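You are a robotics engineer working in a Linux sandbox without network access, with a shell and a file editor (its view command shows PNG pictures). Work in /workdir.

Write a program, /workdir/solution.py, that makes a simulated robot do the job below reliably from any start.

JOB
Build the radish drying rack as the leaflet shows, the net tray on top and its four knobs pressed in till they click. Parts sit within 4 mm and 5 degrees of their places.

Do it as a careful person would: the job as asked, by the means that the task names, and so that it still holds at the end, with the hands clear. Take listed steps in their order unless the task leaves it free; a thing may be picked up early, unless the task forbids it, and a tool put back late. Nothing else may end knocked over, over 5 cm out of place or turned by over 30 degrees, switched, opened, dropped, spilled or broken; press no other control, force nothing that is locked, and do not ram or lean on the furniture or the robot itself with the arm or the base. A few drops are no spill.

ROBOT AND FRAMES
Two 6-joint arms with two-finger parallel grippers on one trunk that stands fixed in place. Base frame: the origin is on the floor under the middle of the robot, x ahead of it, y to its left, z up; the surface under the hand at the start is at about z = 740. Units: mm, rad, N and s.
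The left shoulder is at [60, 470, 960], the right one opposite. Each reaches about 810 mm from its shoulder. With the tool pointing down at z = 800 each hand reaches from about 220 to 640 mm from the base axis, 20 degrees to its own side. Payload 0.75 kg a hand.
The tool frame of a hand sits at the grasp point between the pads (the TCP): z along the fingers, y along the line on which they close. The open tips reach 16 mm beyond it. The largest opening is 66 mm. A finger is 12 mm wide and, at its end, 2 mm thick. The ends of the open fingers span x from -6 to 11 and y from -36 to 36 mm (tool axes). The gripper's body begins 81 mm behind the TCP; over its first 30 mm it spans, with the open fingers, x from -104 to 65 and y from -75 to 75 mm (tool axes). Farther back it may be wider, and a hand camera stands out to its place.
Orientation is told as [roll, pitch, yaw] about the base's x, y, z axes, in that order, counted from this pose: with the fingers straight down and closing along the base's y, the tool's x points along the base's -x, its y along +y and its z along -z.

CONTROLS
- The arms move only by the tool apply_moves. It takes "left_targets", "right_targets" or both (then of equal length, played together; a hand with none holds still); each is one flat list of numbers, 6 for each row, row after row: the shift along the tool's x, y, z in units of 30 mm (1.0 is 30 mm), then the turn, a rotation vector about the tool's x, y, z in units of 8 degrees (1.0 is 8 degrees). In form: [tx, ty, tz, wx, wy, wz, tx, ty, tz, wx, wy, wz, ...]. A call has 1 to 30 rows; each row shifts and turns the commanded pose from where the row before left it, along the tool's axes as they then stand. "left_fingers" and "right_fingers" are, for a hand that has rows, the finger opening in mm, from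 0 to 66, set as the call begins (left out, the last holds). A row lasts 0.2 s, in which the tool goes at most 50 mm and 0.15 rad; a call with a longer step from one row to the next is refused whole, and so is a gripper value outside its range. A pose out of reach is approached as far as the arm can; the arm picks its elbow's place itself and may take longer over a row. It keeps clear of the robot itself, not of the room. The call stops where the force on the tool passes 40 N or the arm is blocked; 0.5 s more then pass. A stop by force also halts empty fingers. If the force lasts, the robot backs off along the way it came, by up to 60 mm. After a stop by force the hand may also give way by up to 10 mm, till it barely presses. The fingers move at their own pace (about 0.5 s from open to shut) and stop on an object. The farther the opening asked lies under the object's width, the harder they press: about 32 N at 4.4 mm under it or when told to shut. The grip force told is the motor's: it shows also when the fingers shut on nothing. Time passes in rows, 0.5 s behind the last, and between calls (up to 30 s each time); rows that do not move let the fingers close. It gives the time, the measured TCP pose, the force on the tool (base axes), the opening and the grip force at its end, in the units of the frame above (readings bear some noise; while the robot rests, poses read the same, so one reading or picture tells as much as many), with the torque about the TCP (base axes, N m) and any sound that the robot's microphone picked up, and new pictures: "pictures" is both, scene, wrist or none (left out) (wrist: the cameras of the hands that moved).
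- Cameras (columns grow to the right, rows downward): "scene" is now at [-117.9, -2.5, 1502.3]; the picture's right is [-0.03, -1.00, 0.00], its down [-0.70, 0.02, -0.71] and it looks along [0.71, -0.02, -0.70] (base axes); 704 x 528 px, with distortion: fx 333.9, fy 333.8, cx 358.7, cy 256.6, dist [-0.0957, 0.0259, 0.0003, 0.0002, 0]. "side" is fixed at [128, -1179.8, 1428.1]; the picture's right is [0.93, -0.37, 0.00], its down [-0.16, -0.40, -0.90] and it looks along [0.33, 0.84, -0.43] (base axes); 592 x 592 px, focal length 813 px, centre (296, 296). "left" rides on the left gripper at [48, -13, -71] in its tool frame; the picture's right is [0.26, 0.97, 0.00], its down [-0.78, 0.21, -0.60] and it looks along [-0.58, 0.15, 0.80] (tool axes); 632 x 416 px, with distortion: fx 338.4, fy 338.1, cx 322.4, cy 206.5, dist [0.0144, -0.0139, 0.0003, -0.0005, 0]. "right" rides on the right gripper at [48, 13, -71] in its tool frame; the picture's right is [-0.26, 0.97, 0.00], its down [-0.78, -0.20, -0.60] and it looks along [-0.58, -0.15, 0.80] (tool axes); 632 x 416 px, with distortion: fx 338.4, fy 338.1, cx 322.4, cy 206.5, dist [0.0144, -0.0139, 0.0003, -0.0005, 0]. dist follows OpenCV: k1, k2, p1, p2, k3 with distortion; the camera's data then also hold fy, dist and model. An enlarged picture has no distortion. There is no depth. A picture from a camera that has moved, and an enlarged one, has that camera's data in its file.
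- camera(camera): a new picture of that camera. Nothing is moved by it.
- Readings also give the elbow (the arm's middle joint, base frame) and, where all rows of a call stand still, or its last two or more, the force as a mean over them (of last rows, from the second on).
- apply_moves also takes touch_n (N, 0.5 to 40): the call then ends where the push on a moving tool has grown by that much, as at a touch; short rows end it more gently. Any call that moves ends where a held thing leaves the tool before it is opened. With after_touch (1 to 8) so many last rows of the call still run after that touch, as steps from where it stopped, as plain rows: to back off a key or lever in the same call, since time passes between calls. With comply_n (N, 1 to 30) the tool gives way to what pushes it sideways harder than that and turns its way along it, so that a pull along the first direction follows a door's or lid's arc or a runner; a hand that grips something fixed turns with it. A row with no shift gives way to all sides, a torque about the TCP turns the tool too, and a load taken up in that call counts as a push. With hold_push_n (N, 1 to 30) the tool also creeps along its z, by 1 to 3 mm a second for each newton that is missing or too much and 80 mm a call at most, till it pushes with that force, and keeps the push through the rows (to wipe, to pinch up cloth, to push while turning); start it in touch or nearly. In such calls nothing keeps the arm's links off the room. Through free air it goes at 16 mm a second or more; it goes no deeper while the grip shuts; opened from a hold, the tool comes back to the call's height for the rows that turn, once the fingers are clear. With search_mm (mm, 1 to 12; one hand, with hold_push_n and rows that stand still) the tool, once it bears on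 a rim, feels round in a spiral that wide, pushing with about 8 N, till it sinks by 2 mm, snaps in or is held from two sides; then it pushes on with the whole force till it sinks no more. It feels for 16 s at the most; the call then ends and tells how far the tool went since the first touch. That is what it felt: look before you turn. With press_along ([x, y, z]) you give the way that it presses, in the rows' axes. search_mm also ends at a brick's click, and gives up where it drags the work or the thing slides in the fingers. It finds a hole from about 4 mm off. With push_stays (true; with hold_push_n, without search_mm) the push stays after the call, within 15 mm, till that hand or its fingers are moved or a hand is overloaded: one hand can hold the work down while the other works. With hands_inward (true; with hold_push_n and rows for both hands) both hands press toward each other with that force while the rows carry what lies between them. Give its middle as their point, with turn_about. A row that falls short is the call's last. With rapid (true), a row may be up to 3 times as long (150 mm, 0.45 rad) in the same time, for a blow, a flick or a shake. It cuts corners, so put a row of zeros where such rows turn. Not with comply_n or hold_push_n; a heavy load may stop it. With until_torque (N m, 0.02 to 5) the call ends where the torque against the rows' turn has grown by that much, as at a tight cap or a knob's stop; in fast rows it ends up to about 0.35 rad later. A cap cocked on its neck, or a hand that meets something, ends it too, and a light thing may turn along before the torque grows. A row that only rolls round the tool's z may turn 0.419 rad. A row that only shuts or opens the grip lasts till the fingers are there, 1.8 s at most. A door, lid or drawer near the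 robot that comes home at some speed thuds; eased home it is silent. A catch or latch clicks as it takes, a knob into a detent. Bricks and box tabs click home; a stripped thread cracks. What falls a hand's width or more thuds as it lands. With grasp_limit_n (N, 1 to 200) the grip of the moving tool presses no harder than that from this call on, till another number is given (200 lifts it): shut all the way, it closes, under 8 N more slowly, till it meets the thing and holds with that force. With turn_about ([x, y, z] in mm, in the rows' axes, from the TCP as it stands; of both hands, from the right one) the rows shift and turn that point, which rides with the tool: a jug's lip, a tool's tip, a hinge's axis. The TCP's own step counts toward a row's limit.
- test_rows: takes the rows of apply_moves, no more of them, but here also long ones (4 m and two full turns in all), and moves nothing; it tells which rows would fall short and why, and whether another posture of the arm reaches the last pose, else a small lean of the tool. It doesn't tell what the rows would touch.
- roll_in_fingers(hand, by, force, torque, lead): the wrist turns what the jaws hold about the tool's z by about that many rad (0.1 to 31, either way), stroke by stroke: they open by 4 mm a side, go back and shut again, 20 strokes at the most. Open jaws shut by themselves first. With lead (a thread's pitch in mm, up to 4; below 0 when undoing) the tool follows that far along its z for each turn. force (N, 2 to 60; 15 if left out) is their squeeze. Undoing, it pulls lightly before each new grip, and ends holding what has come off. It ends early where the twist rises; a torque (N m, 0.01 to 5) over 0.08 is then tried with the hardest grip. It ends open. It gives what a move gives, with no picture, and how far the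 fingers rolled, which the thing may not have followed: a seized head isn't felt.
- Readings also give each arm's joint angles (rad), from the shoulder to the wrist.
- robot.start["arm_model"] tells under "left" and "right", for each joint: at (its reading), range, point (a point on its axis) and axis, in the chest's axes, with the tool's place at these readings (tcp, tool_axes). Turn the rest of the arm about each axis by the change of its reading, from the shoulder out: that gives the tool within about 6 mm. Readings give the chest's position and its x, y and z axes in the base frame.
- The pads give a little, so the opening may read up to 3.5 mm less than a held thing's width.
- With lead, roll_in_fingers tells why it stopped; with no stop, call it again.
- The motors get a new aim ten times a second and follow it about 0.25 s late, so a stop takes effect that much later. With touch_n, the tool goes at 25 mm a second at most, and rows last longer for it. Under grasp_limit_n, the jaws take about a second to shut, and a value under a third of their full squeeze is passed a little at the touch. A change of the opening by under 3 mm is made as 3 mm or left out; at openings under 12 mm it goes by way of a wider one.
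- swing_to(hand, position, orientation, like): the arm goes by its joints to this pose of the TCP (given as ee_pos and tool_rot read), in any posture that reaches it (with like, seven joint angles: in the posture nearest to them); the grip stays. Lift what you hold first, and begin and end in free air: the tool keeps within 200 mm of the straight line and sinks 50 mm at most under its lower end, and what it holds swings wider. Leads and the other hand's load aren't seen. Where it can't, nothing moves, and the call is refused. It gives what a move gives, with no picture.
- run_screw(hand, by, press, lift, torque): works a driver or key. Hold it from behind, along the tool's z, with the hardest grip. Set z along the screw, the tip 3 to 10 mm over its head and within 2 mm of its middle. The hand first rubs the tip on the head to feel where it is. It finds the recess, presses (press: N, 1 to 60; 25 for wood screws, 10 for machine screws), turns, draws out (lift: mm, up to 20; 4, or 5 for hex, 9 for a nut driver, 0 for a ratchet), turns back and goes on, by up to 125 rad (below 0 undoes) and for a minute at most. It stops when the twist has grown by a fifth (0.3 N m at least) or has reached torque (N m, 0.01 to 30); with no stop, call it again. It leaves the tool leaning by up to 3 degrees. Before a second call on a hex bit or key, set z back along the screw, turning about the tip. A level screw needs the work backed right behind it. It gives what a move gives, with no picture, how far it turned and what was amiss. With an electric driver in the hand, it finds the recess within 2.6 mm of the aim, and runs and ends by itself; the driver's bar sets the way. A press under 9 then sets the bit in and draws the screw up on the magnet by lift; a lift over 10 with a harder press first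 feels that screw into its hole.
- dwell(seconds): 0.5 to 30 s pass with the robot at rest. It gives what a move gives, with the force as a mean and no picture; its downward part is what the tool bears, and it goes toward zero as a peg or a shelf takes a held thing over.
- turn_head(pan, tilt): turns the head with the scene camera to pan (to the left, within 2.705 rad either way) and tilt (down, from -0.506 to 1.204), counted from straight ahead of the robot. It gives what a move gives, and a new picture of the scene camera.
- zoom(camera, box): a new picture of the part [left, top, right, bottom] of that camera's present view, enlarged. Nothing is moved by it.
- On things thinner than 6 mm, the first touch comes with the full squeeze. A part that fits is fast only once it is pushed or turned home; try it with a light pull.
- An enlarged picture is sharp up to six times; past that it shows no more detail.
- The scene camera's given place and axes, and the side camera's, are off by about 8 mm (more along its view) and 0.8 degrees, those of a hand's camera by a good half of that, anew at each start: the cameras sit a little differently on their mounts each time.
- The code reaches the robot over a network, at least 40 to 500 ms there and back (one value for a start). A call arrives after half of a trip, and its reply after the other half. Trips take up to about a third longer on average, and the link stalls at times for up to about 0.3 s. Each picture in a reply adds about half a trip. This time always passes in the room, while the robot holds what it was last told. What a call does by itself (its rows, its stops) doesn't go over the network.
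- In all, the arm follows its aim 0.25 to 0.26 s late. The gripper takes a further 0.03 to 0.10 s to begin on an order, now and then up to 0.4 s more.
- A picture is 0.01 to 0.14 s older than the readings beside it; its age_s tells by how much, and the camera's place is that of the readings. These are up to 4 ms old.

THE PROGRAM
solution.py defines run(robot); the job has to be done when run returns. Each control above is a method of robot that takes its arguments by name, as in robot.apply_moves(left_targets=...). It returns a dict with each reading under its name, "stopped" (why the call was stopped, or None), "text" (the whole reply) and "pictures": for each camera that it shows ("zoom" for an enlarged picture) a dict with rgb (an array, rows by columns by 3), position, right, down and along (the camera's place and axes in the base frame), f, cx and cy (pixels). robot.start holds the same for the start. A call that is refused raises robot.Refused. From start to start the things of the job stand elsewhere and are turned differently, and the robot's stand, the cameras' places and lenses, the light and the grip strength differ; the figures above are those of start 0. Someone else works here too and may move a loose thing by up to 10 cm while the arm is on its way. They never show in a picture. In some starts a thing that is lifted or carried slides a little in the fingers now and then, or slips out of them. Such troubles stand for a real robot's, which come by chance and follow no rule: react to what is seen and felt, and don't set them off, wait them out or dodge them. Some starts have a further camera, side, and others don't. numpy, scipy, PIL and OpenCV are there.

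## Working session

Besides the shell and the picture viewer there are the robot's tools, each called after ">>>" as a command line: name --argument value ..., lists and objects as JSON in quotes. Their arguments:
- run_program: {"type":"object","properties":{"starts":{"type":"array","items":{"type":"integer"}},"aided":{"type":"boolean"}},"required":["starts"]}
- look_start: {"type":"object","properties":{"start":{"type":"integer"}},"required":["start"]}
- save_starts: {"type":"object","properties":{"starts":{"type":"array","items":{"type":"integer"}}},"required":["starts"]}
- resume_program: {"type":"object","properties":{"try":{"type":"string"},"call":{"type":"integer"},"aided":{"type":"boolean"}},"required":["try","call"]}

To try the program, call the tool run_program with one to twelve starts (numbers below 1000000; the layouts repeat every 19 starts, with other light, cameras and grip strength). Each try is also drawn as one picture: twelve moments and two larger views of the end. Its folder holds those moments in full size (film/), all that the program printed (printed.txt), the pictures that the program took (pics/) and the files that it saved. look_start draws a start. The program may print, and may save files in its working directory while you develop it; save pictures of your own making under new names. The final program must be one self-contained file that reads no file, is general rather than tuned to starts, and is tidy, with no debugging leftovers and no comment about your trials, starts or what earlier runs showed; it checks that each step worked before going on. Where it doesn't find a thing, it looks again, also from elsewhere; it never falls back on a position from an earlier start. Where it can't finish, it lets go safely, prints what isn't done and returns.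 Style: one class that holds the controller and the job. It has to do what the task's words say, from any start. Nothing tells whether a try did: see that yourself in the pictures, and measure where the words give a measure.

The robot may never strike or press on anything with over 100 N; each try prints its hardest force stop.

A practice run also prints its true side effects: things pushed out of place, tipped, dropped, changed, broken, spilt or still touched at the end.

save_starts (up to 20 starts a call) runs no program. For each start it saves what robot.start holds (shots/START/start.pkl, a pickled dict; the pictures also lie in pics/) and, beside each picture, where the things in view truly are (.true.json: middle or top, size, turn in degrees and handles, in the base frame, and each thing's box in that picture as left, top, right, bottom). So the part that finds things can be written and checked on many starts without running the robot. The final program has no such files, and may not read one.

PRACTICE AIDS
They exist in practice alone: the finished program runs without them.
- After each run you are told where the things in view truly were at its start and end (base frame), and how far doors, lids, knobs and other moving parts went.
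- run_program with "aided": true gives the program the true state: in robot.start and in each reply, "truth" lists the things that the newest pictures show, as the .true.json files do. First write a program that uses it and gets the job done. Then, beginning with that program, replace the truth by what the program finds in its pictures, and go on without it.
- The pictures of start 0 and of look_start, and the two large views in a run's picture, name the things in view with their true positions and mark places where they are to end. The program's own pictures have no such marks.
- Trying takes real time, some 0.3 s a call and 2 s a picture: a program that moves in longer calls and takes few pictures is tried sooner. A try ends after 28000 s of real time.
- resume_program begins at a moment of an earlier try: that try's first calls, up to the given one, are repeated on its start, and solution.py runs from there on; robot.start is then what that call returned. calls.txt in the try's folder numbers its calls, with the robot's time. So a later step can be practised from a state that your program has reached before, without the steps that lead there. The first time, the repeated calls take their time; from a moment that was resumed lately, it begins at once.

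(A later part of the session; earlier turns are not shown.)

```bash
cd /workdir; cat src/dd_search.py src/e_arms.py
```

```text
# ---------------------------------------------------------------- finding the parts

CELL = 4.0
PLAN = np.stack(np.meshgrid(np.arange(170, 960, CELL), np.arange(-800, 801, CELL), indexing="ij"), -1)
MIDDLE = (np.abs(PLAN[..., 0] - 520) < 240) & (np.abs(PLAN[..., 1]) < 520)
LOOKS = np.array([(0, 0, 0), (-0.1, 0.35, 0.5), (-0.25, 0.46, 0.42), (-0.3, 0.42, 0.28), (-0.6, 0.5, 0.45),
                  (0.05, 0.17, 0.12), (-0.15, -0.41, 0.46), (-0.25, 1.0, 0.16), (-0.55, 0.17, 0.12)], np.float32)
LOOK_SPREAD = np.array([0.25, 0.11, 0.1], np.float32)
WOOD = [BAMBOO, BROWN, BOARD, HOLE]


def plan_pixels(view, height):
    """Where the cells of the plan, at a height above the table, lie in a view."""
    return project(view, np.dstack([PLAN, np.full(PLAN.shape[:2], TABLE_Z + height)]))


def balance(view):
    """Adds to a view its tints, told against the table's."""
    looks, pixels = tint(cv2.GaussianBlur(view.rgb, (0, 0), 0.8)), plan_pixels(view, 0)
    middle = sample(looks, pixels)[MIDDLE & inside(view, pixels)]
    bluer = middle[:, 1:].sum(1) <= np.percentile(middle[:, 1:].sum(1), 50)
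    view.looks = looks - np.median(middle[bluer], axis=0)
    return view


def materials_at(view, pixels):
    """For each of an array of pixels, the share in which it looks like each material."""
    gaps = (((sample(view.looks, pixels)[:, :, None] - LOOKS) / LOOK_SPREAD) ** 2).sum(-1)
    shares = np.exp((gaps.min(-1, keepdims=True) - gaps) / 2)
    return shares / shares.sum(-1, keepdims=True) * inside(view, pixels)[..., None]


def table_cells(view):
    """The cells of the plan that show the bare table, and all that lie on the table."""
    bare = materials_at(view, plan_pixels(view, 0))[..., TABLE] > 0.5
    _, patches = cv2.connectedComponents(grown(~grown(~bare, 10), 10).astype(np.uint8))
    top = np.isin(patches, patches[MIDDLE]) & (patches > 0)
    rim = cv2.convexHull(np.argwhere(top)[:, ::-1].astype(np.int32))
    return bare, cv2.fillConvexPoly(np.zeros(top.shape, np.uint8), rim, 1) > 0


def grown(mask, by, cell=CELL):
    return cv2.distanceTransform((~mask).astype(np.uint8), cv2.DIST_L2, 3) <= by / cell


def covered(view, things, height):
    """The cells of the plan that these things cover in the view."""
    rays = sight_rays(view, plan_pixels(view, height).reshape(-1, 2))
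    return (cast(things, place_of(view.camera), rays)[3] >= 0).reshape(PLAN.shape[:2])


def clutter(view, things, bare):
    """The cells of the plan that show something large besides the table and these things."""
    return grown(~grown(bare | covered(view, things, 0), 28), 28)


def material_plan(view, things, height):
    """The materials' shares at a height above the table, apart from these things."""
    return materials_at(view, plan_pixels(view, height)) * ~covered(view, things, height)[..., None]


def best_outline(layers, table):
    """The pose on the table that best fits a pattern of rectangular bands, each (plan, outer, inner half sizes)."""
    cells = np.stack(np.meshgrid(*[CELL * np.arange(-46, 47)] * 2, indexing="ij"), -1)
    best = (-np.inf, None)
    for angle in np.radians(np.arange(-90, 90, 5)):
        local, score = np.abs(cells @ about_z(angle)[:2, :2]), 10.0 * table
        for plan, outer, inner in layers:
            band = (np.all(local < outer, -1) & ~np.all(local < inner, -1)).astype(np.float32)
            score += cv2.filter2D(plan.astype(np.float32), -1, band / band.sum(), borderType=cv2.BORDER_CONSTANT)
        place = PLAN.reshape(-1, 2)[score.argmax()]
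        best = max(best, (score.max(), pose((*place, TABLE_Z), about_z(angle))), key=lambda b: b[0])
    return best[1]


def seek_tray(view, things, table, kind, height):
    """The likeliest pose on the table above which this tray stands at a height."""
    plan = material_plan(view, things, height + 22)
    wood = plan[..., [BAMBOO, BROWN]].sum(-1)
    floor = plan[..., {METAL: [METAL, DARK], BAMBOO: WOOD, NET: [NET]}[FLOORS[kind]]].sum(-1)
    return best_outline([(wood, (115, 73), (105, 63)), (floor, (92, 50), 0), (-0.4 * wood, (148, 106), (138, 96))], table)


def seek_board(view, things, table):
    plan = material_plan(view, things, 16)
    wood = plan[..., WOOD].sum(-1) - 0.5 * plan[..., BAMBOO] + 0.5 * plan[..., [METAL, DARK]].sum(-1)  # it may glare
    layers = [(wood, (142, 19), 0), (0.5 * (plan[..., TABLE] - wood), (168, 46), (156, 34))]
    return best_outline(layers, ~grown(~table, 40))


def likeliest(view, things, guesses):
    """Of guesses, each a list of things, the one that makes the scene most like the view."""
    extent = project(view, skins(sum(guesses, [])))
    low, high = extent.min(0).clip(0, view.size), extent.max(0).clip(0, view.size) + 1
    step = max(1.5, np.sqrt(np.prod(high - low) / 6000))
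    pixels = np.mgrid[low[0]:high[0]:step, low[1]:high[1]:step].reshape(2, -1).T
    eye, rays = place_of(view.camera), sight_rays(view, pixels)
    seen = sample(view.looks, pixels[None])[0]
    depth, behind, _, _ = cast(things, eye, rays)
    misses = []
    for guess in guesses:
        reach, material, _, owner = cast(guess, eye, rays)
        material = np.where((owner >= 0) & (reach < depth + 3), material, behind)
        misses.append(np.minimum((((seen - LOOKS[material]) / LOOK_SPREAD) ** 2).sum(1), 16).sum())
    return guesses[int(np.argmin(misses))]


def borne_out(view, things, guess):
    """Draws a guess, whose first thing bears the others, onto the view; tells whether its edges are there."""
    groups, _ = fit([view], things + guess, [(guess[0], leeway(guess[0], 6, 3))], wanted=guess)
    share, count = agreement(groups)
    return share > 0.55 and count > 8


def sharpest(view, things, guesses):
    """Of guesses, each a list of things that are well placed, the one with which most edges are found."""
    scores = []
    for guess in guesses:
        groups = visible_edges(view, things + guess, things + guess, 3)
        for group in groups:
            find_edges(group, 2)
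        share, count = agreement(groups, within=1.8)
        scores.append((share - 0.45) * count)
    return guesses[int(np.argmax(scores))]


def occupants(view, things, holder, kind, seats, choose):
    """The posts or knobs that stand in a holder's seats; choose tells which of some guesses is best."""
    guesses = [part(kind, pose(seat), holder) for seat in seats]
    present = list(guesses)
    for guess in sorted(guesses, key=lambda g: -place_of(g)[0]) * 2:
        present = [other for other in present if other is not guess]
        present += choose(view, things + present, [[], [guess]])
    return present


def find_trays(view, table, kinds):
    """The trays of these kinds: stacked on their posts as far as the rack is built, or loose."""
    things = []
    for tier, kind in reversed(list(enumerate(TRAYS))):
        if kind not in kinds or of_kind(things, kind):
            continue
        guesses = [[part(kind, seek_tray(view, things, table, kind, 0))]]
        if tier:
            guesses.append(rack(seek_tray(view, things, table, kind, tier * TIER), tier + 1))
        guesses = [guess for guess in guesses if borne_out(view, things, guess)]
        if guesses:
            things += likeliest(view, things, guesses)
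    return things


def find_board(view, things, table, known):
    """One more peg board with its posts, or nothing; at a known pose it may also be hidden."""
    def with_posts(board):
        return [board] + occupants(view, things + [board], board, "post", HOLES, likeliest)

    sought, guesses = seek_board(view, things, table), []
    known = [T for T in known if all(np.linalg.norm((T - b.T)[:3, 3]) > 120 for b in of_kind(things, "board"))]
    for k, T in enumerate(known + [sought @ pose((shift, 0, 0)) for shift in (0, -48, 48)]):
        board = part("board", T)
        if borne_out(view, things, with_posts(board)):
            guesses.append(with_posts(board))
        elif k < len(known):
            guesses.append(with_posts(part("board", T)))
    return likeliest(view, things, guesses + [[]]) if guesses else []


def find_kit(view, table, kinds, boards):
    """The trays of these kinds and the boards, last seen at these poses, with the posts and knobs that stand in them."""
    things = find_trays(view, table, kinds)
    for _ in range(COUNTS["board"]):
        things += find_board(view, things, table, boards)
    for base in of_kind(things, TRAYS[0]):
        top = top_tray(things, base)
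        things += occupants(view, things, top, fastener(top), CORNERS, sharpest)
    return things


def strange_patches(view, things, materials, least):
    """Rays to the patches of these materials, over least mm², that the things do not account for; largest first."""
    eye = place_of(view.camera)
    step = 3.0 * view.f / (1.3 * (eye[2] - TABLE_Z))
    pixels = np.mgrid[0:view.size[0]:step, 0:view.size[1]:step].T
    expected = cast(things, eye, sight_rays(view, pixels.reshape(-1, 2)))[1].reshape(pixels.shape[:2])
    strange = materials_at(view, pixels)[..., materials].sum(-1) > 0.6
    strange &= ~grown(np.isin(expected, materials), 4.5, 3.0)
    _, _, stats, centres = cv2.connectedComponentsWithStats(strange.astype(np.uint8))
    areas = 9 * stats[:, cv2.CC_STAT_AREA]
    return sight_rays(view, step * centres[[k for k in np.argsort(-areas) if k and least < areas[k] < 25 * least]])


def find_stray(view, things, table, kind):
    """One more post or knob that lies on the table, a tray or a board, or nothing."""
    materials, middle, least = ([RED], 7.0, 90) if kind == "knob" else (WOOD, POST_BODY / 2, 250)
    eye, radius = place_of(view.camera), WIDTHS[kind] / 2
    levels = {0, 16} | {round(place_of(tray)[2] - TABLE_Z + FLOOR_TOP) for tray in of_kind(things, *TRAYS)}
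    for ray in strange_patches(view, things, materials, least):
        guesses = [[]]
        for level in levels:
            place = eye + ray * (TABLE_Z + level + radius - eye[2]) / ray[2]
            below = cast(things, place, unit(np.array([(0.3, 0.2, -1), (-0.3, -0.2, -1), (0.2, -0.3, -1)])))[0].min()
            if np.abs(PLAN[table] - place[:2]).max(1).min() < CELL and below < 1.07 * radius + 5:
                guesses += [[part(kind, laid(place, heading) @ pose((0, 0, -middle)))]
                            for heading in np.radians(np.arange(0, 360, 20))]
                if kind == "knob":
                    guesses.append([part(kind, pose(place + (KNOB_HEAD - radius) * UP, TOOL_DOWN))])
        found = likeliest(view, things, guesses) if guesses[1:] else []
        if found and borne_out(view, things, found):
            return found
    return []


# ---------------------------------------------------------------- arms and hands

UPPER_ARM, UPPER_BEND, FOREARM, HAND_LENGTH = 305.86, 0.196, 300.0, 199.8
JOINT_LOW = np.array([-1.9, -1.5, 0.6, -2.6, 0.22, -2.98])
JOINT_HIGH = np.array([1.9, 1.22, 2.95, 2.6, 2.12, 2.98])
FRICTION = np.array([1.5, 4.5, 6.0, 2.0, 2.0, 2.0]) / 1000  # how far an aim runs ahead of its joint, unloaded
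STIFFNESS = np.array([230, 230, 230, 45, 45, 45]) * 1e3  # N mm per rad
LINK_WEIGHTS = np.array([10.9, 11.0, 5.15])  # N, as if at the elbow, the wrist and the TCP
EASY_LOAD = 13.2e3  # N mm; with an eighth more the shoulder can no longer lift
SHIFT_GRID = np.array(list(itertools.product(range(-4, 5), repeat=3)), float)
ERROR_SPREAD = np.r_[np.full(6, 0.05), spread(12, 1.2), spread(1, 0.3)]
MOUNTS = {"left": (48, -12.7, -70, -0.544, -0.4181, 1.2642),
          "right": (48, 12.7, -70, -0.4479, -0.5822, 1.7592)}
HAND_BODY = [block((-28, 28), (-75, 75), (-115, -78), DARK), block((-112, 0), (-32, 32), (-160, -86), DARK),
             hull([(x, y, z) for x, z in ((25, -70), (57, -66), (66, -78), (25, -115)) for y in (-26, 26)], DARK),
             block((-38, 38), (-45, 45), (-225, -110), DARK)]


def finger_shape(side):
    blade = [(x, y, 16.2) for x in (-1.55, 8.36) for y in (0, 2)]
    blade += [(x, y, -39.7) for x, y in ((21.1, 5.46), (19.67, 26.3), (-21.43, 5.46), (-20.43, 26.3))]
    knuckle = [(x, y, z) for y in (5.5, 30)
               for x, z in ((19.6, -36.7), (28.6, -45.7), (32.6, -53.7), (29.6, -65), (-22.4, -39.7), (-30.4, -65))]
    return shape([], [hull(np.multiply(blade, (1, side, 1)), DARK)], [hull(np.multiply(knuckle, (1, side, 1)), DARK)])


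def make_arm(name):
    """An arm: its joints as read (q) and as commanded (aim), its errors, and the nodes of its hand."""
    side = 1 if name == "left" else -1
    hand = frame(np.eye(4))
    return SimpleNamespace(
        name=name, side=side, shoulder=np.array([60.0, 470 * side, 960]), hand=hand, held=None,
        q=None, aim=None, way=np.zeros(6), sag=np.zeros(6), width=66.0, force=np.zeros(3),
        errors=np.zeros(18), slack=np.eye(4), sightings=[], camera=frame(twist(np.array(MOUNTS[name])), hand),
        body=frame(np.eye(4), hand, shape(hidden=HAND_BODY), kind="hand"),
        fingers=[frame(np.eye(4), hand, finger_shape(s), kind="finger") for s in (-1, 1)])


def elbow_and_wrist(q):
    upper, fore = q[1] + UPPER_BEND, q[1] + q[2]
    elbow = UPPER_ARM * np.array([np.sin(upper), 0, np.cos(upper)])
    return np.array([elbow, elbow + FOREARM * np.array([np.sin(fore), 0, np.cos(fore)])]) @ about_z(q[0]).T


def forward(q):
    """The tool's pose, seen from the shoulder."""
    R = about_z(q[0]) @ about_y(q[1] + q[2]) @ about_z(q[3]) @ about_y(q[4]) @ about_z(q[5])
    return pose(elbow_and_wrist(q)[1] + HAND_LENGTH * R[:, 2], R)


def backward(T):
    """The joints for a tool pose seen from the shoulder, elbow up; None if it lies too far."""
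    wrist = T[:3, 3] - HAND_LENGTH * T[:3, 2]
    out, span = np.hypot(*wrist[:2]), np.linalg.norm(wrist)
    cosine = (UPPER_ARM ** 2 + span ** 2 - FOREARM ** 2) / (2 * UPPER_ARM * span)
    if cosine > 1:
        return None
    upper = np.arctan2(out, wrist[2]) - np.arccos(cosine)
    fore = np.arctan2(out - UPPER_ARM * np.sin(upper), wrist[2] - UPPER_ARM * np.cos(upper))
    M = (about_z(bearing(wrist)) @ about_y(fore)).T @ T[:3, :3]
    return np.array([bearing(wrist), upper - UPPER_BEND, fore - upper + UPPER_BEND, np.arctan2(M[1, 2], M[0, 2]),
                     np.arccos(np.clip(M[2, 2], -1, 1)), np.arctan2(M[2, 1], -M[2, 0])])


def jacobian(q):
    """How the tool shifts and turns, in base axes, with each joint."""
    T = forward(q)
    moved = [forward(q + step) for step in 1e-5 * np.eye(6)]
    return 1e5 * np.array([np.r_[M[:3, 3] - T[:3, 3], rotation_vector(M[:3, :3] @ T[:3, :3].T)] for M in moved]).T


def modelled_pose(arm, q, errors):
    """Where the hand truly is at these readings, given the errors of the joints, the base and the tool."""
    return shifted(twist(errors[6:12]) @ forward(q + errors[:6]) @ twist(errors[12:]), arm.shoulder)


def hand_pose(arm, q):
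    return modelled_pose(arm, q, arm.errors) @ arm.slack


def joints_for(arm, T, margin=0.0):
    """The readings that truly put the hand at T; None if they lie beyond the limits less a margin."""
    errors = arm.errors
    q = backward(inverse(twist(errors[6:12])) @ shifted(T, -arm.shoulder) @ inverse(twist(errors[12:]) @ arm.slack))
    if q is None:
        return None
    q = wrap(q - errors[:6])
    return q if np.all((q > JOINT_LOW + margin) & (q < JOINT_HIGH - margin)) else None


def learn_errors(arm):
    """Fits the arm's errors to the poses in which its camera has seen the hand."""
    def misses(x):
        return np.concatenate([untwist(inverse(modelled_pose(arm, q, x * ERROR_SPREAD)) @ T) / doubt
                               for q, T, doubt in arm.sightings] + [x])

    arm.errors = least_squares(misses, arm.errors / ERROR_SPREAD, loss="soft_l1", f_scale=2.5, max_nfev=12).x * ERROR_SPREAD


def shoulder_load(q, load):
    """The torque on the shoulder from the weight of the arm, and of a load that has its pose in the hand."""
    T, outward = forward(q), about_z(q[0])[:, 0]
    torque = LINK_WEIGHTS @ np.vstack([elbow_and_wrist(q), T[:3, 3]]) @ outward
    return torque + (WEIGHTS[load.kind] * carry(T, load.T[:3, 3]) @ outward if load else 0)


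def friction(arm, q):
    """The joints' friction at q; the shoulder's grows with its load."""
    return FRICTION + (0, 0.26 * shoulder_load(q, arm.held) / STIFFNESS[1], 0, 0, 0, 0)


def aim_for(arm, q):
    """The aims that bring the joints to q, on the way that they are going."""
    return q + FRICTION + friction(arm, q) * (arm.way - 1) + arm.sag


def give_way(way, step, band):
    """What joints do when their aims step: how far they move, and how far they then pull against their friction."""
    strain = way * band + step
    return strain - np.clip(strain, -band, band), np.clip(strain / band, -1, 1)


def shift_for(arm, q, way, point, goal, height_weight, caution):
    """The shift of the command that brings a point of the hand nearest to goal, whichever joints stick.

    The more caution, the less the shift differs from the way to goal itself.
    """
    here = carry(hand_pose(arm, q), point)
    motion = 1e5 * np.array([carry(hand_pose(arm, q + step), point) - here for step in 1e-5 * np.eye(6)])
    steps = np.linalg.inv(jacobian(q))[:, :3].T
    best = miss = goal - here
    bands = np.outer((0.75, 1.25), friction(arm, q))
    for size in (4.5, 1.2, 0.3):
        shifts = best + size * SHIFT_GRID
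        cost = (caution * (shifts - miss) ** 2).sum(1)
        for band in bands:
            cost += (((give_way(way, shifts @ steps, band)[0] @ motion - miss) * (1, 1, height_weight)) ** 2).sum(1)
        best = shifts[cost.argmin()]
    return best


def leaning(heading, tilt, roll=0.0):
    """A tool that points down and leans its tips toward heading, the camera behind them; degrees of tilt and roll."""
    return about_z(heading) @ about_y(np.pi - np.radians(tilt)) @ about_z(np.radians(roll))


def rows_between(aims):
    """The rows of apply_moves that take the commanded pose through these joint aims."""
    poses = [forward(aim) for aim in aims]
    steps = [untwist(inverse(A) @ B) for A, B in zip(poses, poses[1:])]
    return np.array(steps) / np.r_[np.full(3, 30), np.full(3, np.radians(8))]


def joint_line(start, end, step=38.0, eased=True):
    """Joint vectors from start (left out) to end, with the tool going step mm a row at most."""
    A, B = forward(start), forward(end)
    length = max(np.abs(end - start)[:3].max() * 400, np.linalg.norm(B[:3, 3] - A[:3, 3]))
    count = int(max(length / step, np.abs(end - start).max() / 0.12)) + 1
    while True:
        share = np.arange(count + 1) / count
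        share = 0.2 * share + 0.4 * (1 - np.cos(np.pi * share)) if eased else share
        path = start + np.outer(share, end - start)
        rows = rows_between(path)
        excess = max(np.linalg.norm(rows[:, :3], axis=1).max() * 30 / step, np.linalg.norm(rows[:, 3:], axis=1).max() / 0.88)
        if excess <= 1:
            return list(path[1:])
        count = int(count * excess) + 1
```

```bash
cd /workdir; cat src/f_room.py src/g_plans.py; cat dev/w.py dev/dbg.py; ls dev my
```

```text
# ---------------------------------------------------------------- room to move

SAFE_GAP = 25.0
PLATFORM = np.array([(x, y, z) for y in range(-700, 701, 14)
                     for x, z in ((190, 790), (190, 820), (190, 850), (160, 850), (130, 850), (100, 850))], float)


def obstacles(things, fence):
    """Points that the arms keep clear of."""
    return np.concatenate([PLATFORM, fence, skins(things)])


def fence_round(cells):
    """Points that wall in these cells of the plan, as far as they lie at the back of the table."""
    rim = PLAN[cells & grown(~cells, CELL) & (PLAN[..., 0] > 600)][::3]
    return np.concatenate([np.c_[rim, np.full(len(rim), TABLE_Z + height)] for height in range(10, 280, 24)])


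def clearance(arm, q, points, width, load=None, low=False):
    """The least gap between the arm at q, with its load, and the points or the table; if low, the tips may near that."""
    T = hand_pose(arm, q)
    solids = [(solid, T) for solid in HAND_BODY]
    for side, finger in zip((-1, 1), arm.fingers):
        solids += [(solid, T @ pose((0, side * width / 2, 0))) for solid in finger.shape.solids]
    gaps = [carry(P, edges)[..., 2].min() - TABLE_Z for (_, edges, _), P in solids]
    if low:
        gaps[len(HAND_BODY):] = [13 + 3.3 * gap for gap in gaps[len(HAND_BODY):]]
    if load is not None:
        solids.append((BOXES[load.kind], T @ load.T))
        gaps.append(carry(T @ load.T, SKINS[load.kind])[:, 2].min() - TABLE_Z)
    elbow, wrist = arm.shoulder + elbow_and_wrist(q)
    along = ((points - elbow) @ (wrist - elbow) / FOREARM ** 2).clip(0, 1)
    gaps.append(np.linalg.norm(points - elbow - np.outer(along, wrist - elbow), axis=1).min() - 45)
    points = points[np.linalg.norm(points - T[:3, 3], axis=1) < 280]
    if len(points):
        for (planes, _, _), P in solids:
            normals = planes[:, :3] @ P[:3, :3].T
            gaps.append((normals @ points.T + (planes[:, 3] - normals @ P[:3, 3])[:, None]).max(0).min())
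    return min(gaps)


def raised(arm, q, level, pull):
    """The joints for the same hand, lifted to a level and drawn toward the shoulder, further if need be."""
    T = hand_pose(arm, q)
    inward = unit((arm.shoulder - T[:3, 3]) * (1, 1, 0))
    for more in range(0, 200, 30):
        found = joints_for(arm, shifted(T, max(0, level - T[2, 3]) * UP + (pull + more) * inward))
        if found is not None:
            return found
    return q


def route(arm, goal, points):
    """A path of joint vectors to goal, as low and direct as the points allow; None if all would touch."""
    def gap(q):
        return clearance(arm, q, points, arm.width, arm.held)

    ends = [(hand_pose(arm, q)[:3, 3], gap(q)) for q in (arm.q, goal)]
    low = min(place[2] for place, _ in ends)
    detours = sorted(itertools.product(range(0, 361, 40), (0, 70, 140)), key=lambda d: d[0] + 1.3 * d[1])
    best, best_lack = None, 0.7 * SAFE_GAP
    for lift, pull in detours:
        stops = [arm.q] + [raised(arm, q, low + lift, pull) for q in (arm.q, goal)] + [goal]
        lack = 0.0
        for q in (q for a, b in zip(stops, stops[1:]) for q in joint_line(a, b, 22, eased=False)):
            place = hand_pose(arm, q)[:3, 3]
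            wanted = min([SAFE_GAP] + [free + 0.2 * np.linalg.norm(place - end) - 3 for end, free in ends])
            found = gap(q)
            lack = max(lack, SAFE_GAP * (wanted - found) / max(wanted, 4.0))
            if lack >= best_lack:
                break
        if lack < best_lack:
            best, best_lack = stops, lack
        if lack <= 0:
            break
    if best is None:
        return None
    return [q for a, b in zip(best, best[1:]) if np.abs(a - b).max() > 1e-4 for q in joint_line(a, b)] + [goal]


# ---------------------------------------------------------------- grips and plans

BACK_OFF, HOVER = 45.0, 24.0
SPINS = [pose(turn=about_z(angle)) for angle in np.radians(np.arange(0, 360, 15))]
TCP, FINGERTIP = np.zeros(3), np.array([6, 0, 16.2])
FAIR_COST = 5.0
DICE = np.random.default_rng(0)


def alike(kind, T):
    """The poses in which a part looks as it does at T."""
    return [T @ spin for spin in (SPINS[::12] if kind in TRAYS else SPINS)]


def pinch(place, heading, tilt, room):
    """The hand that pinches at place and reaches no farther than room below it; tilt in degrees."""
    R = leaning(heading, tilt)
    corner = max(-R[2, 0] * (x - 1.5) for x in (-5, 9))
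    return pose(place, R) @ pose((-1.5, 0, -max(2.0, 16.2 + (room - corner) / R[2, 2])))


def opening_for(load):
    """How wide the fingers open round a load that has its pose in the hand."""
    if load.kind in TRAYS:
        return 28.0
    return min(66.0, 2 * np.abs(carry(load.T, SKINS[load.kind])[:, 1]).max() + (19 if load.kind == "post" else 13))


def grasps(thing, makeshift):
    """Ways to take a thing where it is: for each, its cost and the hand poses that give the same hold.

    Makeshift ways pinch a knob askew; they serve only to lay it elsewhere.
    """
    T, kind = world(thing), thing.kind
    if kind in TRAYS:
        walls = [((x, 68 * s, WALL_TOP), 0, (x / 40) ** 2) for s in (-1, 1) for x in (0, -30, 30, -60, 60)]
        walls += [((110 * s, y, WALL_TOP), np.pi / 2, 0.6 + (y / 40) ** 2) for s in (-1, 1) for y in (0, -30, 30)]
        return [(cost + abs(tilt) / 40, [T @ pinch(place, heading + flip, tilt, WALL_TOP - FLOOR_TOP - 3)])
                for place, heading, cost in walls for flip in (0, np.pi) for tilt in (0, 12, -12, 24, -24, 36, -33, 44)]
    if is_lying(thing):
        ways = [(0, 9.5 if kind == "knob" else 36, tilt) for tilt in (-38, -33, -25, -12, 0, 12, 25, 33, 39, 45, 50, 54)]
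        if kind == "knob" and makeshift:
            ways += [(skew, 9.5 if abs(skew) < 60 else 3.7, tilt)
                     for skew in range(-75, 91, 15) if skew for tilt in (0, 25, 39, 45, 50)]
        return [(FAIR_COST * (skew != 0),
                 [pinch(carry(T, middle * UP), bearing(T[:, 2]) + np.radians(skew) + flip, tilt, WIDTHS[kind] / 2 - 2.2)])
                for skew, middle, tilt in ways for flip in (0, np.pi)]
    height = 9.5 if kind == "knob" else 42
    T = T if T[2, 2] > 0 else T @ pose(KNOB_HEAD * UP, TOOL_DOWN)
    return [(abs(tilt - 20) / 40, [T @ spin @ pinch(height * UP, 0, tilt, height - 2.2) for spin in SPINS])
            for tilt in (0, 10, 18, 26, 34, 42, 50, -20, -35)]


def posture_cost(q):
    room = np.minimum(q - JOINT_LOW, JOINT_HIGH - q)
    return (0.06 / (room + 0.04)).sum() + 0.3 * abs(q[3]) + 0.05 * abs(q[5])


def best_station(arm, poses, points, load, whim=0.0):
    """Of the hand poses for taking or leaving a load, the cheapest that can be come to and left: (cost, pose).

    With some whim it is not always the same one.
    """
    reachable, opening = [], opening_for(load) if load else 0
    for T in poses:
        if T[2, 2] > 0.25 or np.linalg.norm(T[:3, 3] - arm.shoulder) > 800:
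            continue
        joints = []
        for P in (T, shifted(T, HOVER * UP), T @ pose(-BACK_OFF * UP)):
            joints.append(joints_for(arm, P, 0.035))
            if joints[-1] is None:
                break
        else:
            strain = max(0.0, (shoulder_load(joints[0], load) - EASY_LOAD) / 700) ** 2
            glare = 4 * max(0.0, (T @ arm.camera.T)[2, 2] + 0.25)  # a camera that looks upward sees little
            reachable.append((max(map(posture_cost, joints)) + strain + glare + whim * DICE.random(), T, joints))
    best = (np.inf, None)
    for cost, T, (at, above, behind) in sorted(reachable, key=lambda r: r[0]):
        if cost >= best[0]:
            break
        gap = clearance(arm, at, points, opening, low=True)
        if gap > 3:
            gap = min(gap, clearance(arm, behind, points, opening), clearance(arm, above, points, opening) + 3)
        if gap > 3:
            best = min(best, (cost + max(0.0, 12 / gap - 0.6), T), key=lambda b: b[0])
    return best


def best_leaving(arm, kind, hold, goal, points, whim=0.0):
    """The cheapest hand pose for leaving a part at goal, given its pose in the hand: (cost, pose)."""
    return best_station(arm, [T @ inverse(hold) for T in alike(kind, goal)], points, part(kind, hold), whim)


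def takings(arms, thing, points, makeshift=False):
    """The ways to take a thing that are open among these points, each with cost, arm and hold; the cheapest first."""
    holders = [arm for arm in arms if arm.held is thing]
    ways = [SimpleNamespace(cost=0.0, thing=thing, arm=arm, hold=thing.T) for arm in holders]
    for (cost, poses), arm in itertools.product([] if holders else grasps(thing, makeshift), arms):
        more, T = best_station(arm, poses, points, part(thing.kind, inverse(poses[0]) @ world(thing)))
        if T is not None:
            ways.append(SimpleNamespace(cost=cost + more, thing=thing, arm=arm, hold=inverse(T) @ world(thing)))
    return sorted(ways, key=lambda way: way.cost)


def best_move(ways, goal, points, whim=0.0):
    """Of the ways to take a thing, the cheapest for leaving it at goal; with some whim, not always the same one."""
    best = SimpleNamespace(cost=np.inf)
    for way in ways:
        cost = way.cost + whim * DICE.random()
        if cost < best.cost:
            cost += best_leaving(way.arm, way.thing.kind, way.hold, goal, points)[0]
        if cost < best.cost:
            best = SimpleNamespace(**vars(way) | {"cost": cost})
    return best


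def gap_around(T, points):
    """How far the points stay, seen from above, from a tray at T."""
    beyond = np.abs(carry(inverse(T), points)[:, :2]) - SHAPES[TRAYS[0]].high[:2]
    return np.linalg.norm(beyond.clip(0), axis=1).min(initial=1000)


def sweep(start, goal, step):
    """The poses of a tray that slides from start to goal by the shorter turn, step mm apart at its corners."""
    turn = wrap(2 * (bearing(goal[:, 0]) - bearing(start[:, 0]))) / 2
    shift = goal[:3, 3] - start[:3, 3]
    count = int((np.linalg.norm(shift) + 130 * abs(turn)) / step) + 2
    return [pose(start[:3, 3] + share * shift, about_z(share * turn) @ start[:3, :3]) for share in np.linspace(0, 1, count)]


def in_the_way(poses, points, gap):
    """Whether a tray that goes through these poses comes nearer to the points than gap, and than it starts."""
    gaps = [gap_around(T, points) for T in poses]
    return min(gaps) < min(gap, gaps[0] - 0.5) or gaps[-1] < gap


def best_slide(ways, goal, points):
    """Of the ways to take a tray, the cheapest for sliding it to goal."""
    best = SimpleNamespace(cost=np.inf)
    for way in ways:
        cost = way.cost
        for T in sweep(world(way.thing), goal, 50)[:0:-1]:
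            if cost < best.cost:
                more = best_station(way.arm, [T @ inverse(way.hold)], points, part(way.thing.kind, way.hold))[0]
                cost = max(cost, way.cost + more)
        if cost < best.cost:
            best = SimpleNamespace(**vars(way) | {"cost": cost})
    return best


def site_cost(arms, T, points):
    """How awkward it is to build the rack at T among these points."""
    corners, gap = carry(T, CORNERS), gap_around(T, points)
    reach = np.min([np.linalg.norm((corners - arm.shoulder)[:, :2], axis=1) for arm in arms], axis=0).max()
    if gap < 8 or reach > 690:
        return np.inf
    return max(0, reach - 590) / 25 + max(0, 390 - corners[:, 0].min()) / 30 + max(0, 70 / gap - 1.5)


def building_costs(arms, T, ways, points):
    """The costs of bringing each tray, given the ways to take it, and each knob to a rack at T."""
    built = rack(T, len(TRAYS))
    for kind in TRAYS[::-1]:
        level = built.index(of_kind(built, kind)[0])
        if kind in ways:
            bring = best_move if level else best_slide
            yield bring(ways[kind], world(built[level]), np.r_[points, skins(built[:level])]).cost
    hold = inverse(pinch(9.5 * UP, 0, 65, 9))
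    for corner in CORNERS:
        goal = world(built[-1]) @ pose(corner)
        yield min(best_leaving(arm, "knob", hold, goal, np.r_[points, skins(built)])[0] for arm in arms)


def same_stand(A, B):
    """Whether trays at these poses stand alike."""
    return np.abs(np.sort(carry(A, CORNERS), 0) - np.sort(carry(B, CORNERS), 0)).max() < 15


def ordered_corners(tray):
    """A tray's corners, the two on the left first and of each two the far one first."""
    corners = sorted(CORNERS, key=lambda corner: -carry(world(tray), corner)[1])
    return [corner for two in (corners[:2], corners[2:]) for corner in sorted(two, key=lambda c: -carry(world(tray), c)[0])]


_fit=fit;LAST={}
def fit(views,things,free,wanted=None,search=True):
    g,l=_fit(views,things,free,wanted,search);LAST.update(views=views,groups=g,left=l);return g,l
def _n(s): return f'[{len(s.robot.log)-1} {s.robot.t:.0f}s]'
def _pic(s,tag):
    for k,v in enumerate(LAST.get('views',[])):
        cv2.imwrite(f'fit_{len(s.robot.log)-1:04d}_{tag.replace(" ","_")}{k or ""}.jpg',draw(v,LAST['groups'],1.5 if v.size[0]<800 else 1)[...,::-1],[1,80])
def _r(v): return ' '.join(f'{x:.1f}' for x in v)
class X(RackBuilder):
    def advance(s):
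        try: return super().advance()
        except (RuntimeError,s.robot.Refused) as e:
            tb=traceback.extract_tb(e.__traceback__)
            say(_n(s),'!!!',e,'<','<'.join(f.name for f in tb[::-1][:7]));s.errs=getattr(s,'errs',[])+[f'{len(s.robot.log)-1}:{e}'];raise
    def read(s,r):
        super().read(r)
        if r.get('heard') and hasattr(s.robot,'log'): say(_n(s),'HEARD',r['heard'])
    def survey(s):
        try: super().survey()
        finally:
            say(_n(s),'survey',str({k:s.missing(k) for k in COUNTS if s.missing(k)}),'; '.join(f'{t.kind} {place_of(t)[0]:.0f},{place_of(t)[1]:.0f},{place_of(t)[2]-740:.0f}' for t in s.things if t.parent is None),'built',len(family(s.things,of_kind(s.things,TRAYS[0])[0])) if s.things else 0)
    def calibrate_arm(s,arm,tray):
        super().calibrate_arm(arm,tray)
        res=[deg(untwist(inverse(modelled_pose(arm,q,arm.errors))@T)) for q,T,_ in arm.sightings]
        say(_n(s),'calibrated',arm.name,len(res),'res',_r(np.abs(res).max(0)) if res else '','err',_r(np.degrees(arm.errors[:6])),'|',_r(deg(arm.errors[6:12])))
    def check_hold(s,arm,view):
        t=arm.held;h=t.T
        try: super().check_hold(arm,view)
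        finally: s._h=f' hold {_r(deg(untwist(t.T@inverse(h))))} a={agreement(LAST["groups"])[0]:.2f}/{agreement(LAST["groups"])[1]}'
    def look(s,arm,target,play=1.0):
        H=arm.hand.T;W=world(target) if target else None;s._h=''
        try: super().look(arm,target,play)
        finally:
            g=LAST['groups'];rel=''
            if target:
                d=carry(inverse(arm.hand.T),place_of(target))-carry(inverse(H),W[:3,3])
                rel=f'{target.kind} rel {_r(arm.hand.T[:3,:3]@d)} moved {_r(place_of(target)-W[:3,3])} a={agreement(g,[target])[0]:.2f}/{agreement(g,[target])[1]} all={agreement(g)[0]:.2f}/{agreement(g)[1]}'
            st=getattr(s,'_st',None)
            if st and target: rel+=f' LEAN {angle_between(world(arm.held)[:3,2],world(st[0])[:3,2]):.1f} true {s.truly(arm.held)} went {_r(place_of(arm.hand)-st[2])} h {(place_of(arm.held)-place_of(frame(st[1],st[0])))[2]:.1f}'
            say(_n(s),'  look',arm.name[0],rel,s._h);_pic(s,target.kind if target else 'hold')
    def move(s,plan,seat,goal):
        if plan.cost<np.inf: say(_n(s),'MOVE',plan.thing.kind,_r(place_of(plan.thing)),'->',_r(world(frame(goal,seat))[:3,3]),plan.arm.name,f'cost {plan.cost:.1f} tilt-in-hand {angle_between(plan.hold[:3,2],-UP):.0f}')
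        super().move(plan,seat,goal)
    def set_base(s,b):
        say(_n(s),'BASE',_r(place_of(b)),f'{np.degrees(bearing(b.T[:,0])):.0f}')
        try: super().set_base(b)
        finally: say(_n(s),'  site',_r(s.site[:3,3]),f'{np.degrees(bearing(s.site[:,0])):.0f}','got',_r(place_of(b)),f'{np.degrees(bearing(world(b)[:,0])):.0f}')
    def put_back(s,arm):
        say(_n(s),'PUT BACK',arm.held.kind);super().put_back(arm)
    def lift(s,arm,point,by):
        n=len(s.robot.log);p=carry(arm.hand.T,point);super().lift(arm,point,by)
        say(_n(s),f'    lift n={len(s.robot.log)-n}',_r(carry(arm.hand.T,point)-p),'F',_r(arm.force))
    def set_fingers(s,arm,o):
        super().set_fingers(arm,o)
        if not o: say(_n(s),'  grip',f'{arm.width:.1f}')
    def settle(s,arm,point,goal,*a):
        n=len(s.robot.log);r=super().settle(arm,point,goal,*a)
        say(_n(s),f'    settle z={goal[2]-740:.1f} n={len(s.robot.log)-n} off',_r(carry(arm.hand.T,point)-goal),'F',_r(arm.force));return r
    def glide(s,arm,point,goal,heights,slant):
        n=len(s.robot.log);e0=carry(arm.hand.T,point)-goal;r=super().glide(arm,point,goal,heights,slant)
        say(_n(s),f'    glide n={len(s.robot.log)-n} from',_r(e0),'to',_r(r),'F',_r(arm.force));return r
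    def truly(s,thing):
        if not s.robot.truth: return ''
        p=carry(world(thing),(29 if thing.kind=='post' else 4 if thing.kind=='knob' else 16)*UP)
        c=[t for t in s.robot.truth if thing.kind in t['name']]
        if not c: return ''
        t=min(c,key=lambda t:np.linalg.norm(t['centre']-p))
        return f"t{t['tilt']} z{t['centre'][2]:.0f} sway "+''.join(str(min(9,u['tilt'])) for u in s.robot.truth if 'post' in u['name'] and u is not t and np.linalg.norm(u['centre'][:2]-s.site[:2,3])<140 and u['centre'][2]>795)
    def bear(s,arm,f):
        p=place_of(arm.hand);a=s.truly(arm.held);super().bear(arm,f)
        say(_n(s),'    bear',arm.held.kind,'went',_r(place_of(arm.hand)-p),'F',_r(arm.force),a,'->',s.truly(arm.held))
    def stroke(s,arm,seat,goal,lean):
        p=place_of(arm.hand);s._st=(seat,goal,p)
        try: r=super().stroke(arm,seat,goal,lean)
        finally: s._st=None
        say(_n(s),'    STROKE',r,'went',_r(place_of(arm.hand)-p),'F',_r(arm.force),s.truly(arm.held));return r
    def square_up(s,arm,T,tol):
        n=len(s.robot.log);super().square_up(arm,T,tol)
        say(_n(s),f'    square n={len(s.robot.log)-n} off',_r(np.degrees(rotation_vector(T[:3,:3]@arm.hand.T[:3,:3].T))))
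    def lower(s,arm,seat,goal,lean):
        r=super().lower(arm,seat,goal,lean);say(_n(s),'  lower',bool(r),_r(deg(untwist(inverse(world(frame(goal,seat)))@world(arm.held)))));return r
    def leave(s,arm,seat,goal):
        t=arm.held;super().leave(arm,seat,goal)
        if seat: say(_n(s),'  left','OK' if t.parent is seat else 'NOT SEATED',_r(carry(inverse(world(seat)),place_of(t))),f'tilt {angle_between(world(t)[:3,2],world(seat)[:3,2]):.1f}')
    def press(s,k):
        say(_n(s),'PRESS',_r(place_of(k)),f'z0={k.T[2,3]:.1f}')
        try: super().press(k)
        finally: say(_n(s),'  pressed',f'F {max(r[a.name+"_ft_force"][2] for _,_,r in s.robot.log[-9:] if "t" in r and "left_ft_force" in r for a in s.arms):.1f}')
def run(robot):
    rb=Log(robot);x=X(rb);t0=time.process_time()
    try: x.work()
    except Exception: say(traceback.format_exc());print(traceback.format_exc())
    finally:
        print(f'{len(rb.log)} calls {rb.t:.0f}s cpu {time.process_time()-t0:.0f}',*getattr(x,'errs',[]),sep=' | ')
        for _,_,r in rb.log[1:]:
            for p in r.get('pictures',{}).values(): p['rgb']=cv2.imencode('.png',p['rgb'])[1]
        rb.save()
import pickle,time,traceback
np.set_printoptions(precision=1,suppress=True,linewidth=200)
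def deg(x): return np.round(np.r_[x[:3],np.degrees(x[3:])],2)
class Log:
    def __init__(s,robot): s.robot=robot;s.log=[('start',{},robot.start)];s.start=robot.start;s.Refused=robot.Refused;s.truth=robot.start.get('truth');s.t=0
    def __getattr__(s,n):
        def f(**k):
            r=getattr(s.robot,n)(**k);s.log.append((n,k,r))
            if r.get('truth'): s.truth=r['truth']
            s.t=r.get('t',s.t)
            return r
        return f
    def save(s): pickle.dump(s.log,open('log.pkl','wb'))
LOG=open('dbg.txt','w')
def say(*a,**k):
    print(*a,*[f'{n}={np.round(v,2) if not isinstance(v,str) else v}' for n,v in k.items()],file=LOG,flush=True)
def draw(view,groups,scale=1.5):
    im=cv2.resize(view.rgb.clip(0,255).astype(np.uint8),None,fx=scale,fy=scale,interpolation=cv2.INTER_CUBIC)
    for g in groups:
        if g.view is not view: continue
        ok=(g.weight>0)&(np.abs(edge_gaps(g))<1.3) if hasattr(g,'weight') else np.ones(len(g.points),bool)
        for p,o in zip(edge_pixels(g),ok):
            cv2.circle(im,tuple(int(x) for x in np.round(((p+.5)*scale-.5)*16)),14,(0,255,0) if o else (255,0,255),-1,cv2.LINE_AA,4)
    return im
def _note(self,tag,view=None,groups=(),**k):
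    n=len(self.robot.log)-1
    say(f'[{n} {self.robot.t:.0f}s] {tag}',**k)
    if view is not None: cv2.imwrite(f'fit_{n:03d}_{tag.replace(" ","_")}.jpg',draw(view,groups)[...,::-1])
RackBuilder.note=_note
dev:
base.py
c1.py
c2.py
cfg5.py
cfg6.py
d1.py
d2.py
d3.py
d4.py
dbg.py
e1.py
e2.py
e3.py
e4.py
e5.py
e6.py
e7.py
e8.py
hist.py
j1.py
j2.py
j3.py
j4.py
jl.py
ld.py
ld2.py
lib.py
raw.py
rawlib.py
relook.py
replay.py
res.py
snap.py
sub.py
t1.py
t2.py
t3.py
t4.py
t5.py
t6.py
t7.py
t8.py
vis.py
w.py
x1.py
x2.py

my:
a.png
b.png
c.png
c1.py
col.py
ed1.py
err2.pkl
g.png
g1.py
g2.py
i1.py
i2.py
j1.py
k1.py
kfit.py
l1.py
l2.py
l3.py
l4.py
l5.py
l6.py
l7.py
l8.py
m.png
m.py
mont0.png
mont1.png
mount2.pkl
p1.py
p2.py
p3.py
p4.py
p5.py
plan_0.png
plan_1.png
plan_10.png
plan_11.png
plan_12.png
plan_13.png
plan_14.png
plan_15.png
plan_16.png
plan_17.png
plan_18.png
plan_2.png
plan_3.png
plan_4.png
plan_5.png
plan_6.png
plan_7.png
plan_8.png
plan_9.png
postures.pkl
q1.py
r1.py
r1a.txt
r1b.txt
s1.py
s2.py
s3.py
s4.py
state_010_start2_137.pkl
state_016_start2_25.pkl
sv_021_start1.jpg
sv_021_start3.jpg
t1.py
t2.py
t5.py
tmp
v1.py
views2.pkl
w1.py
w2.py
w3.py
z1.py
z2.py
```

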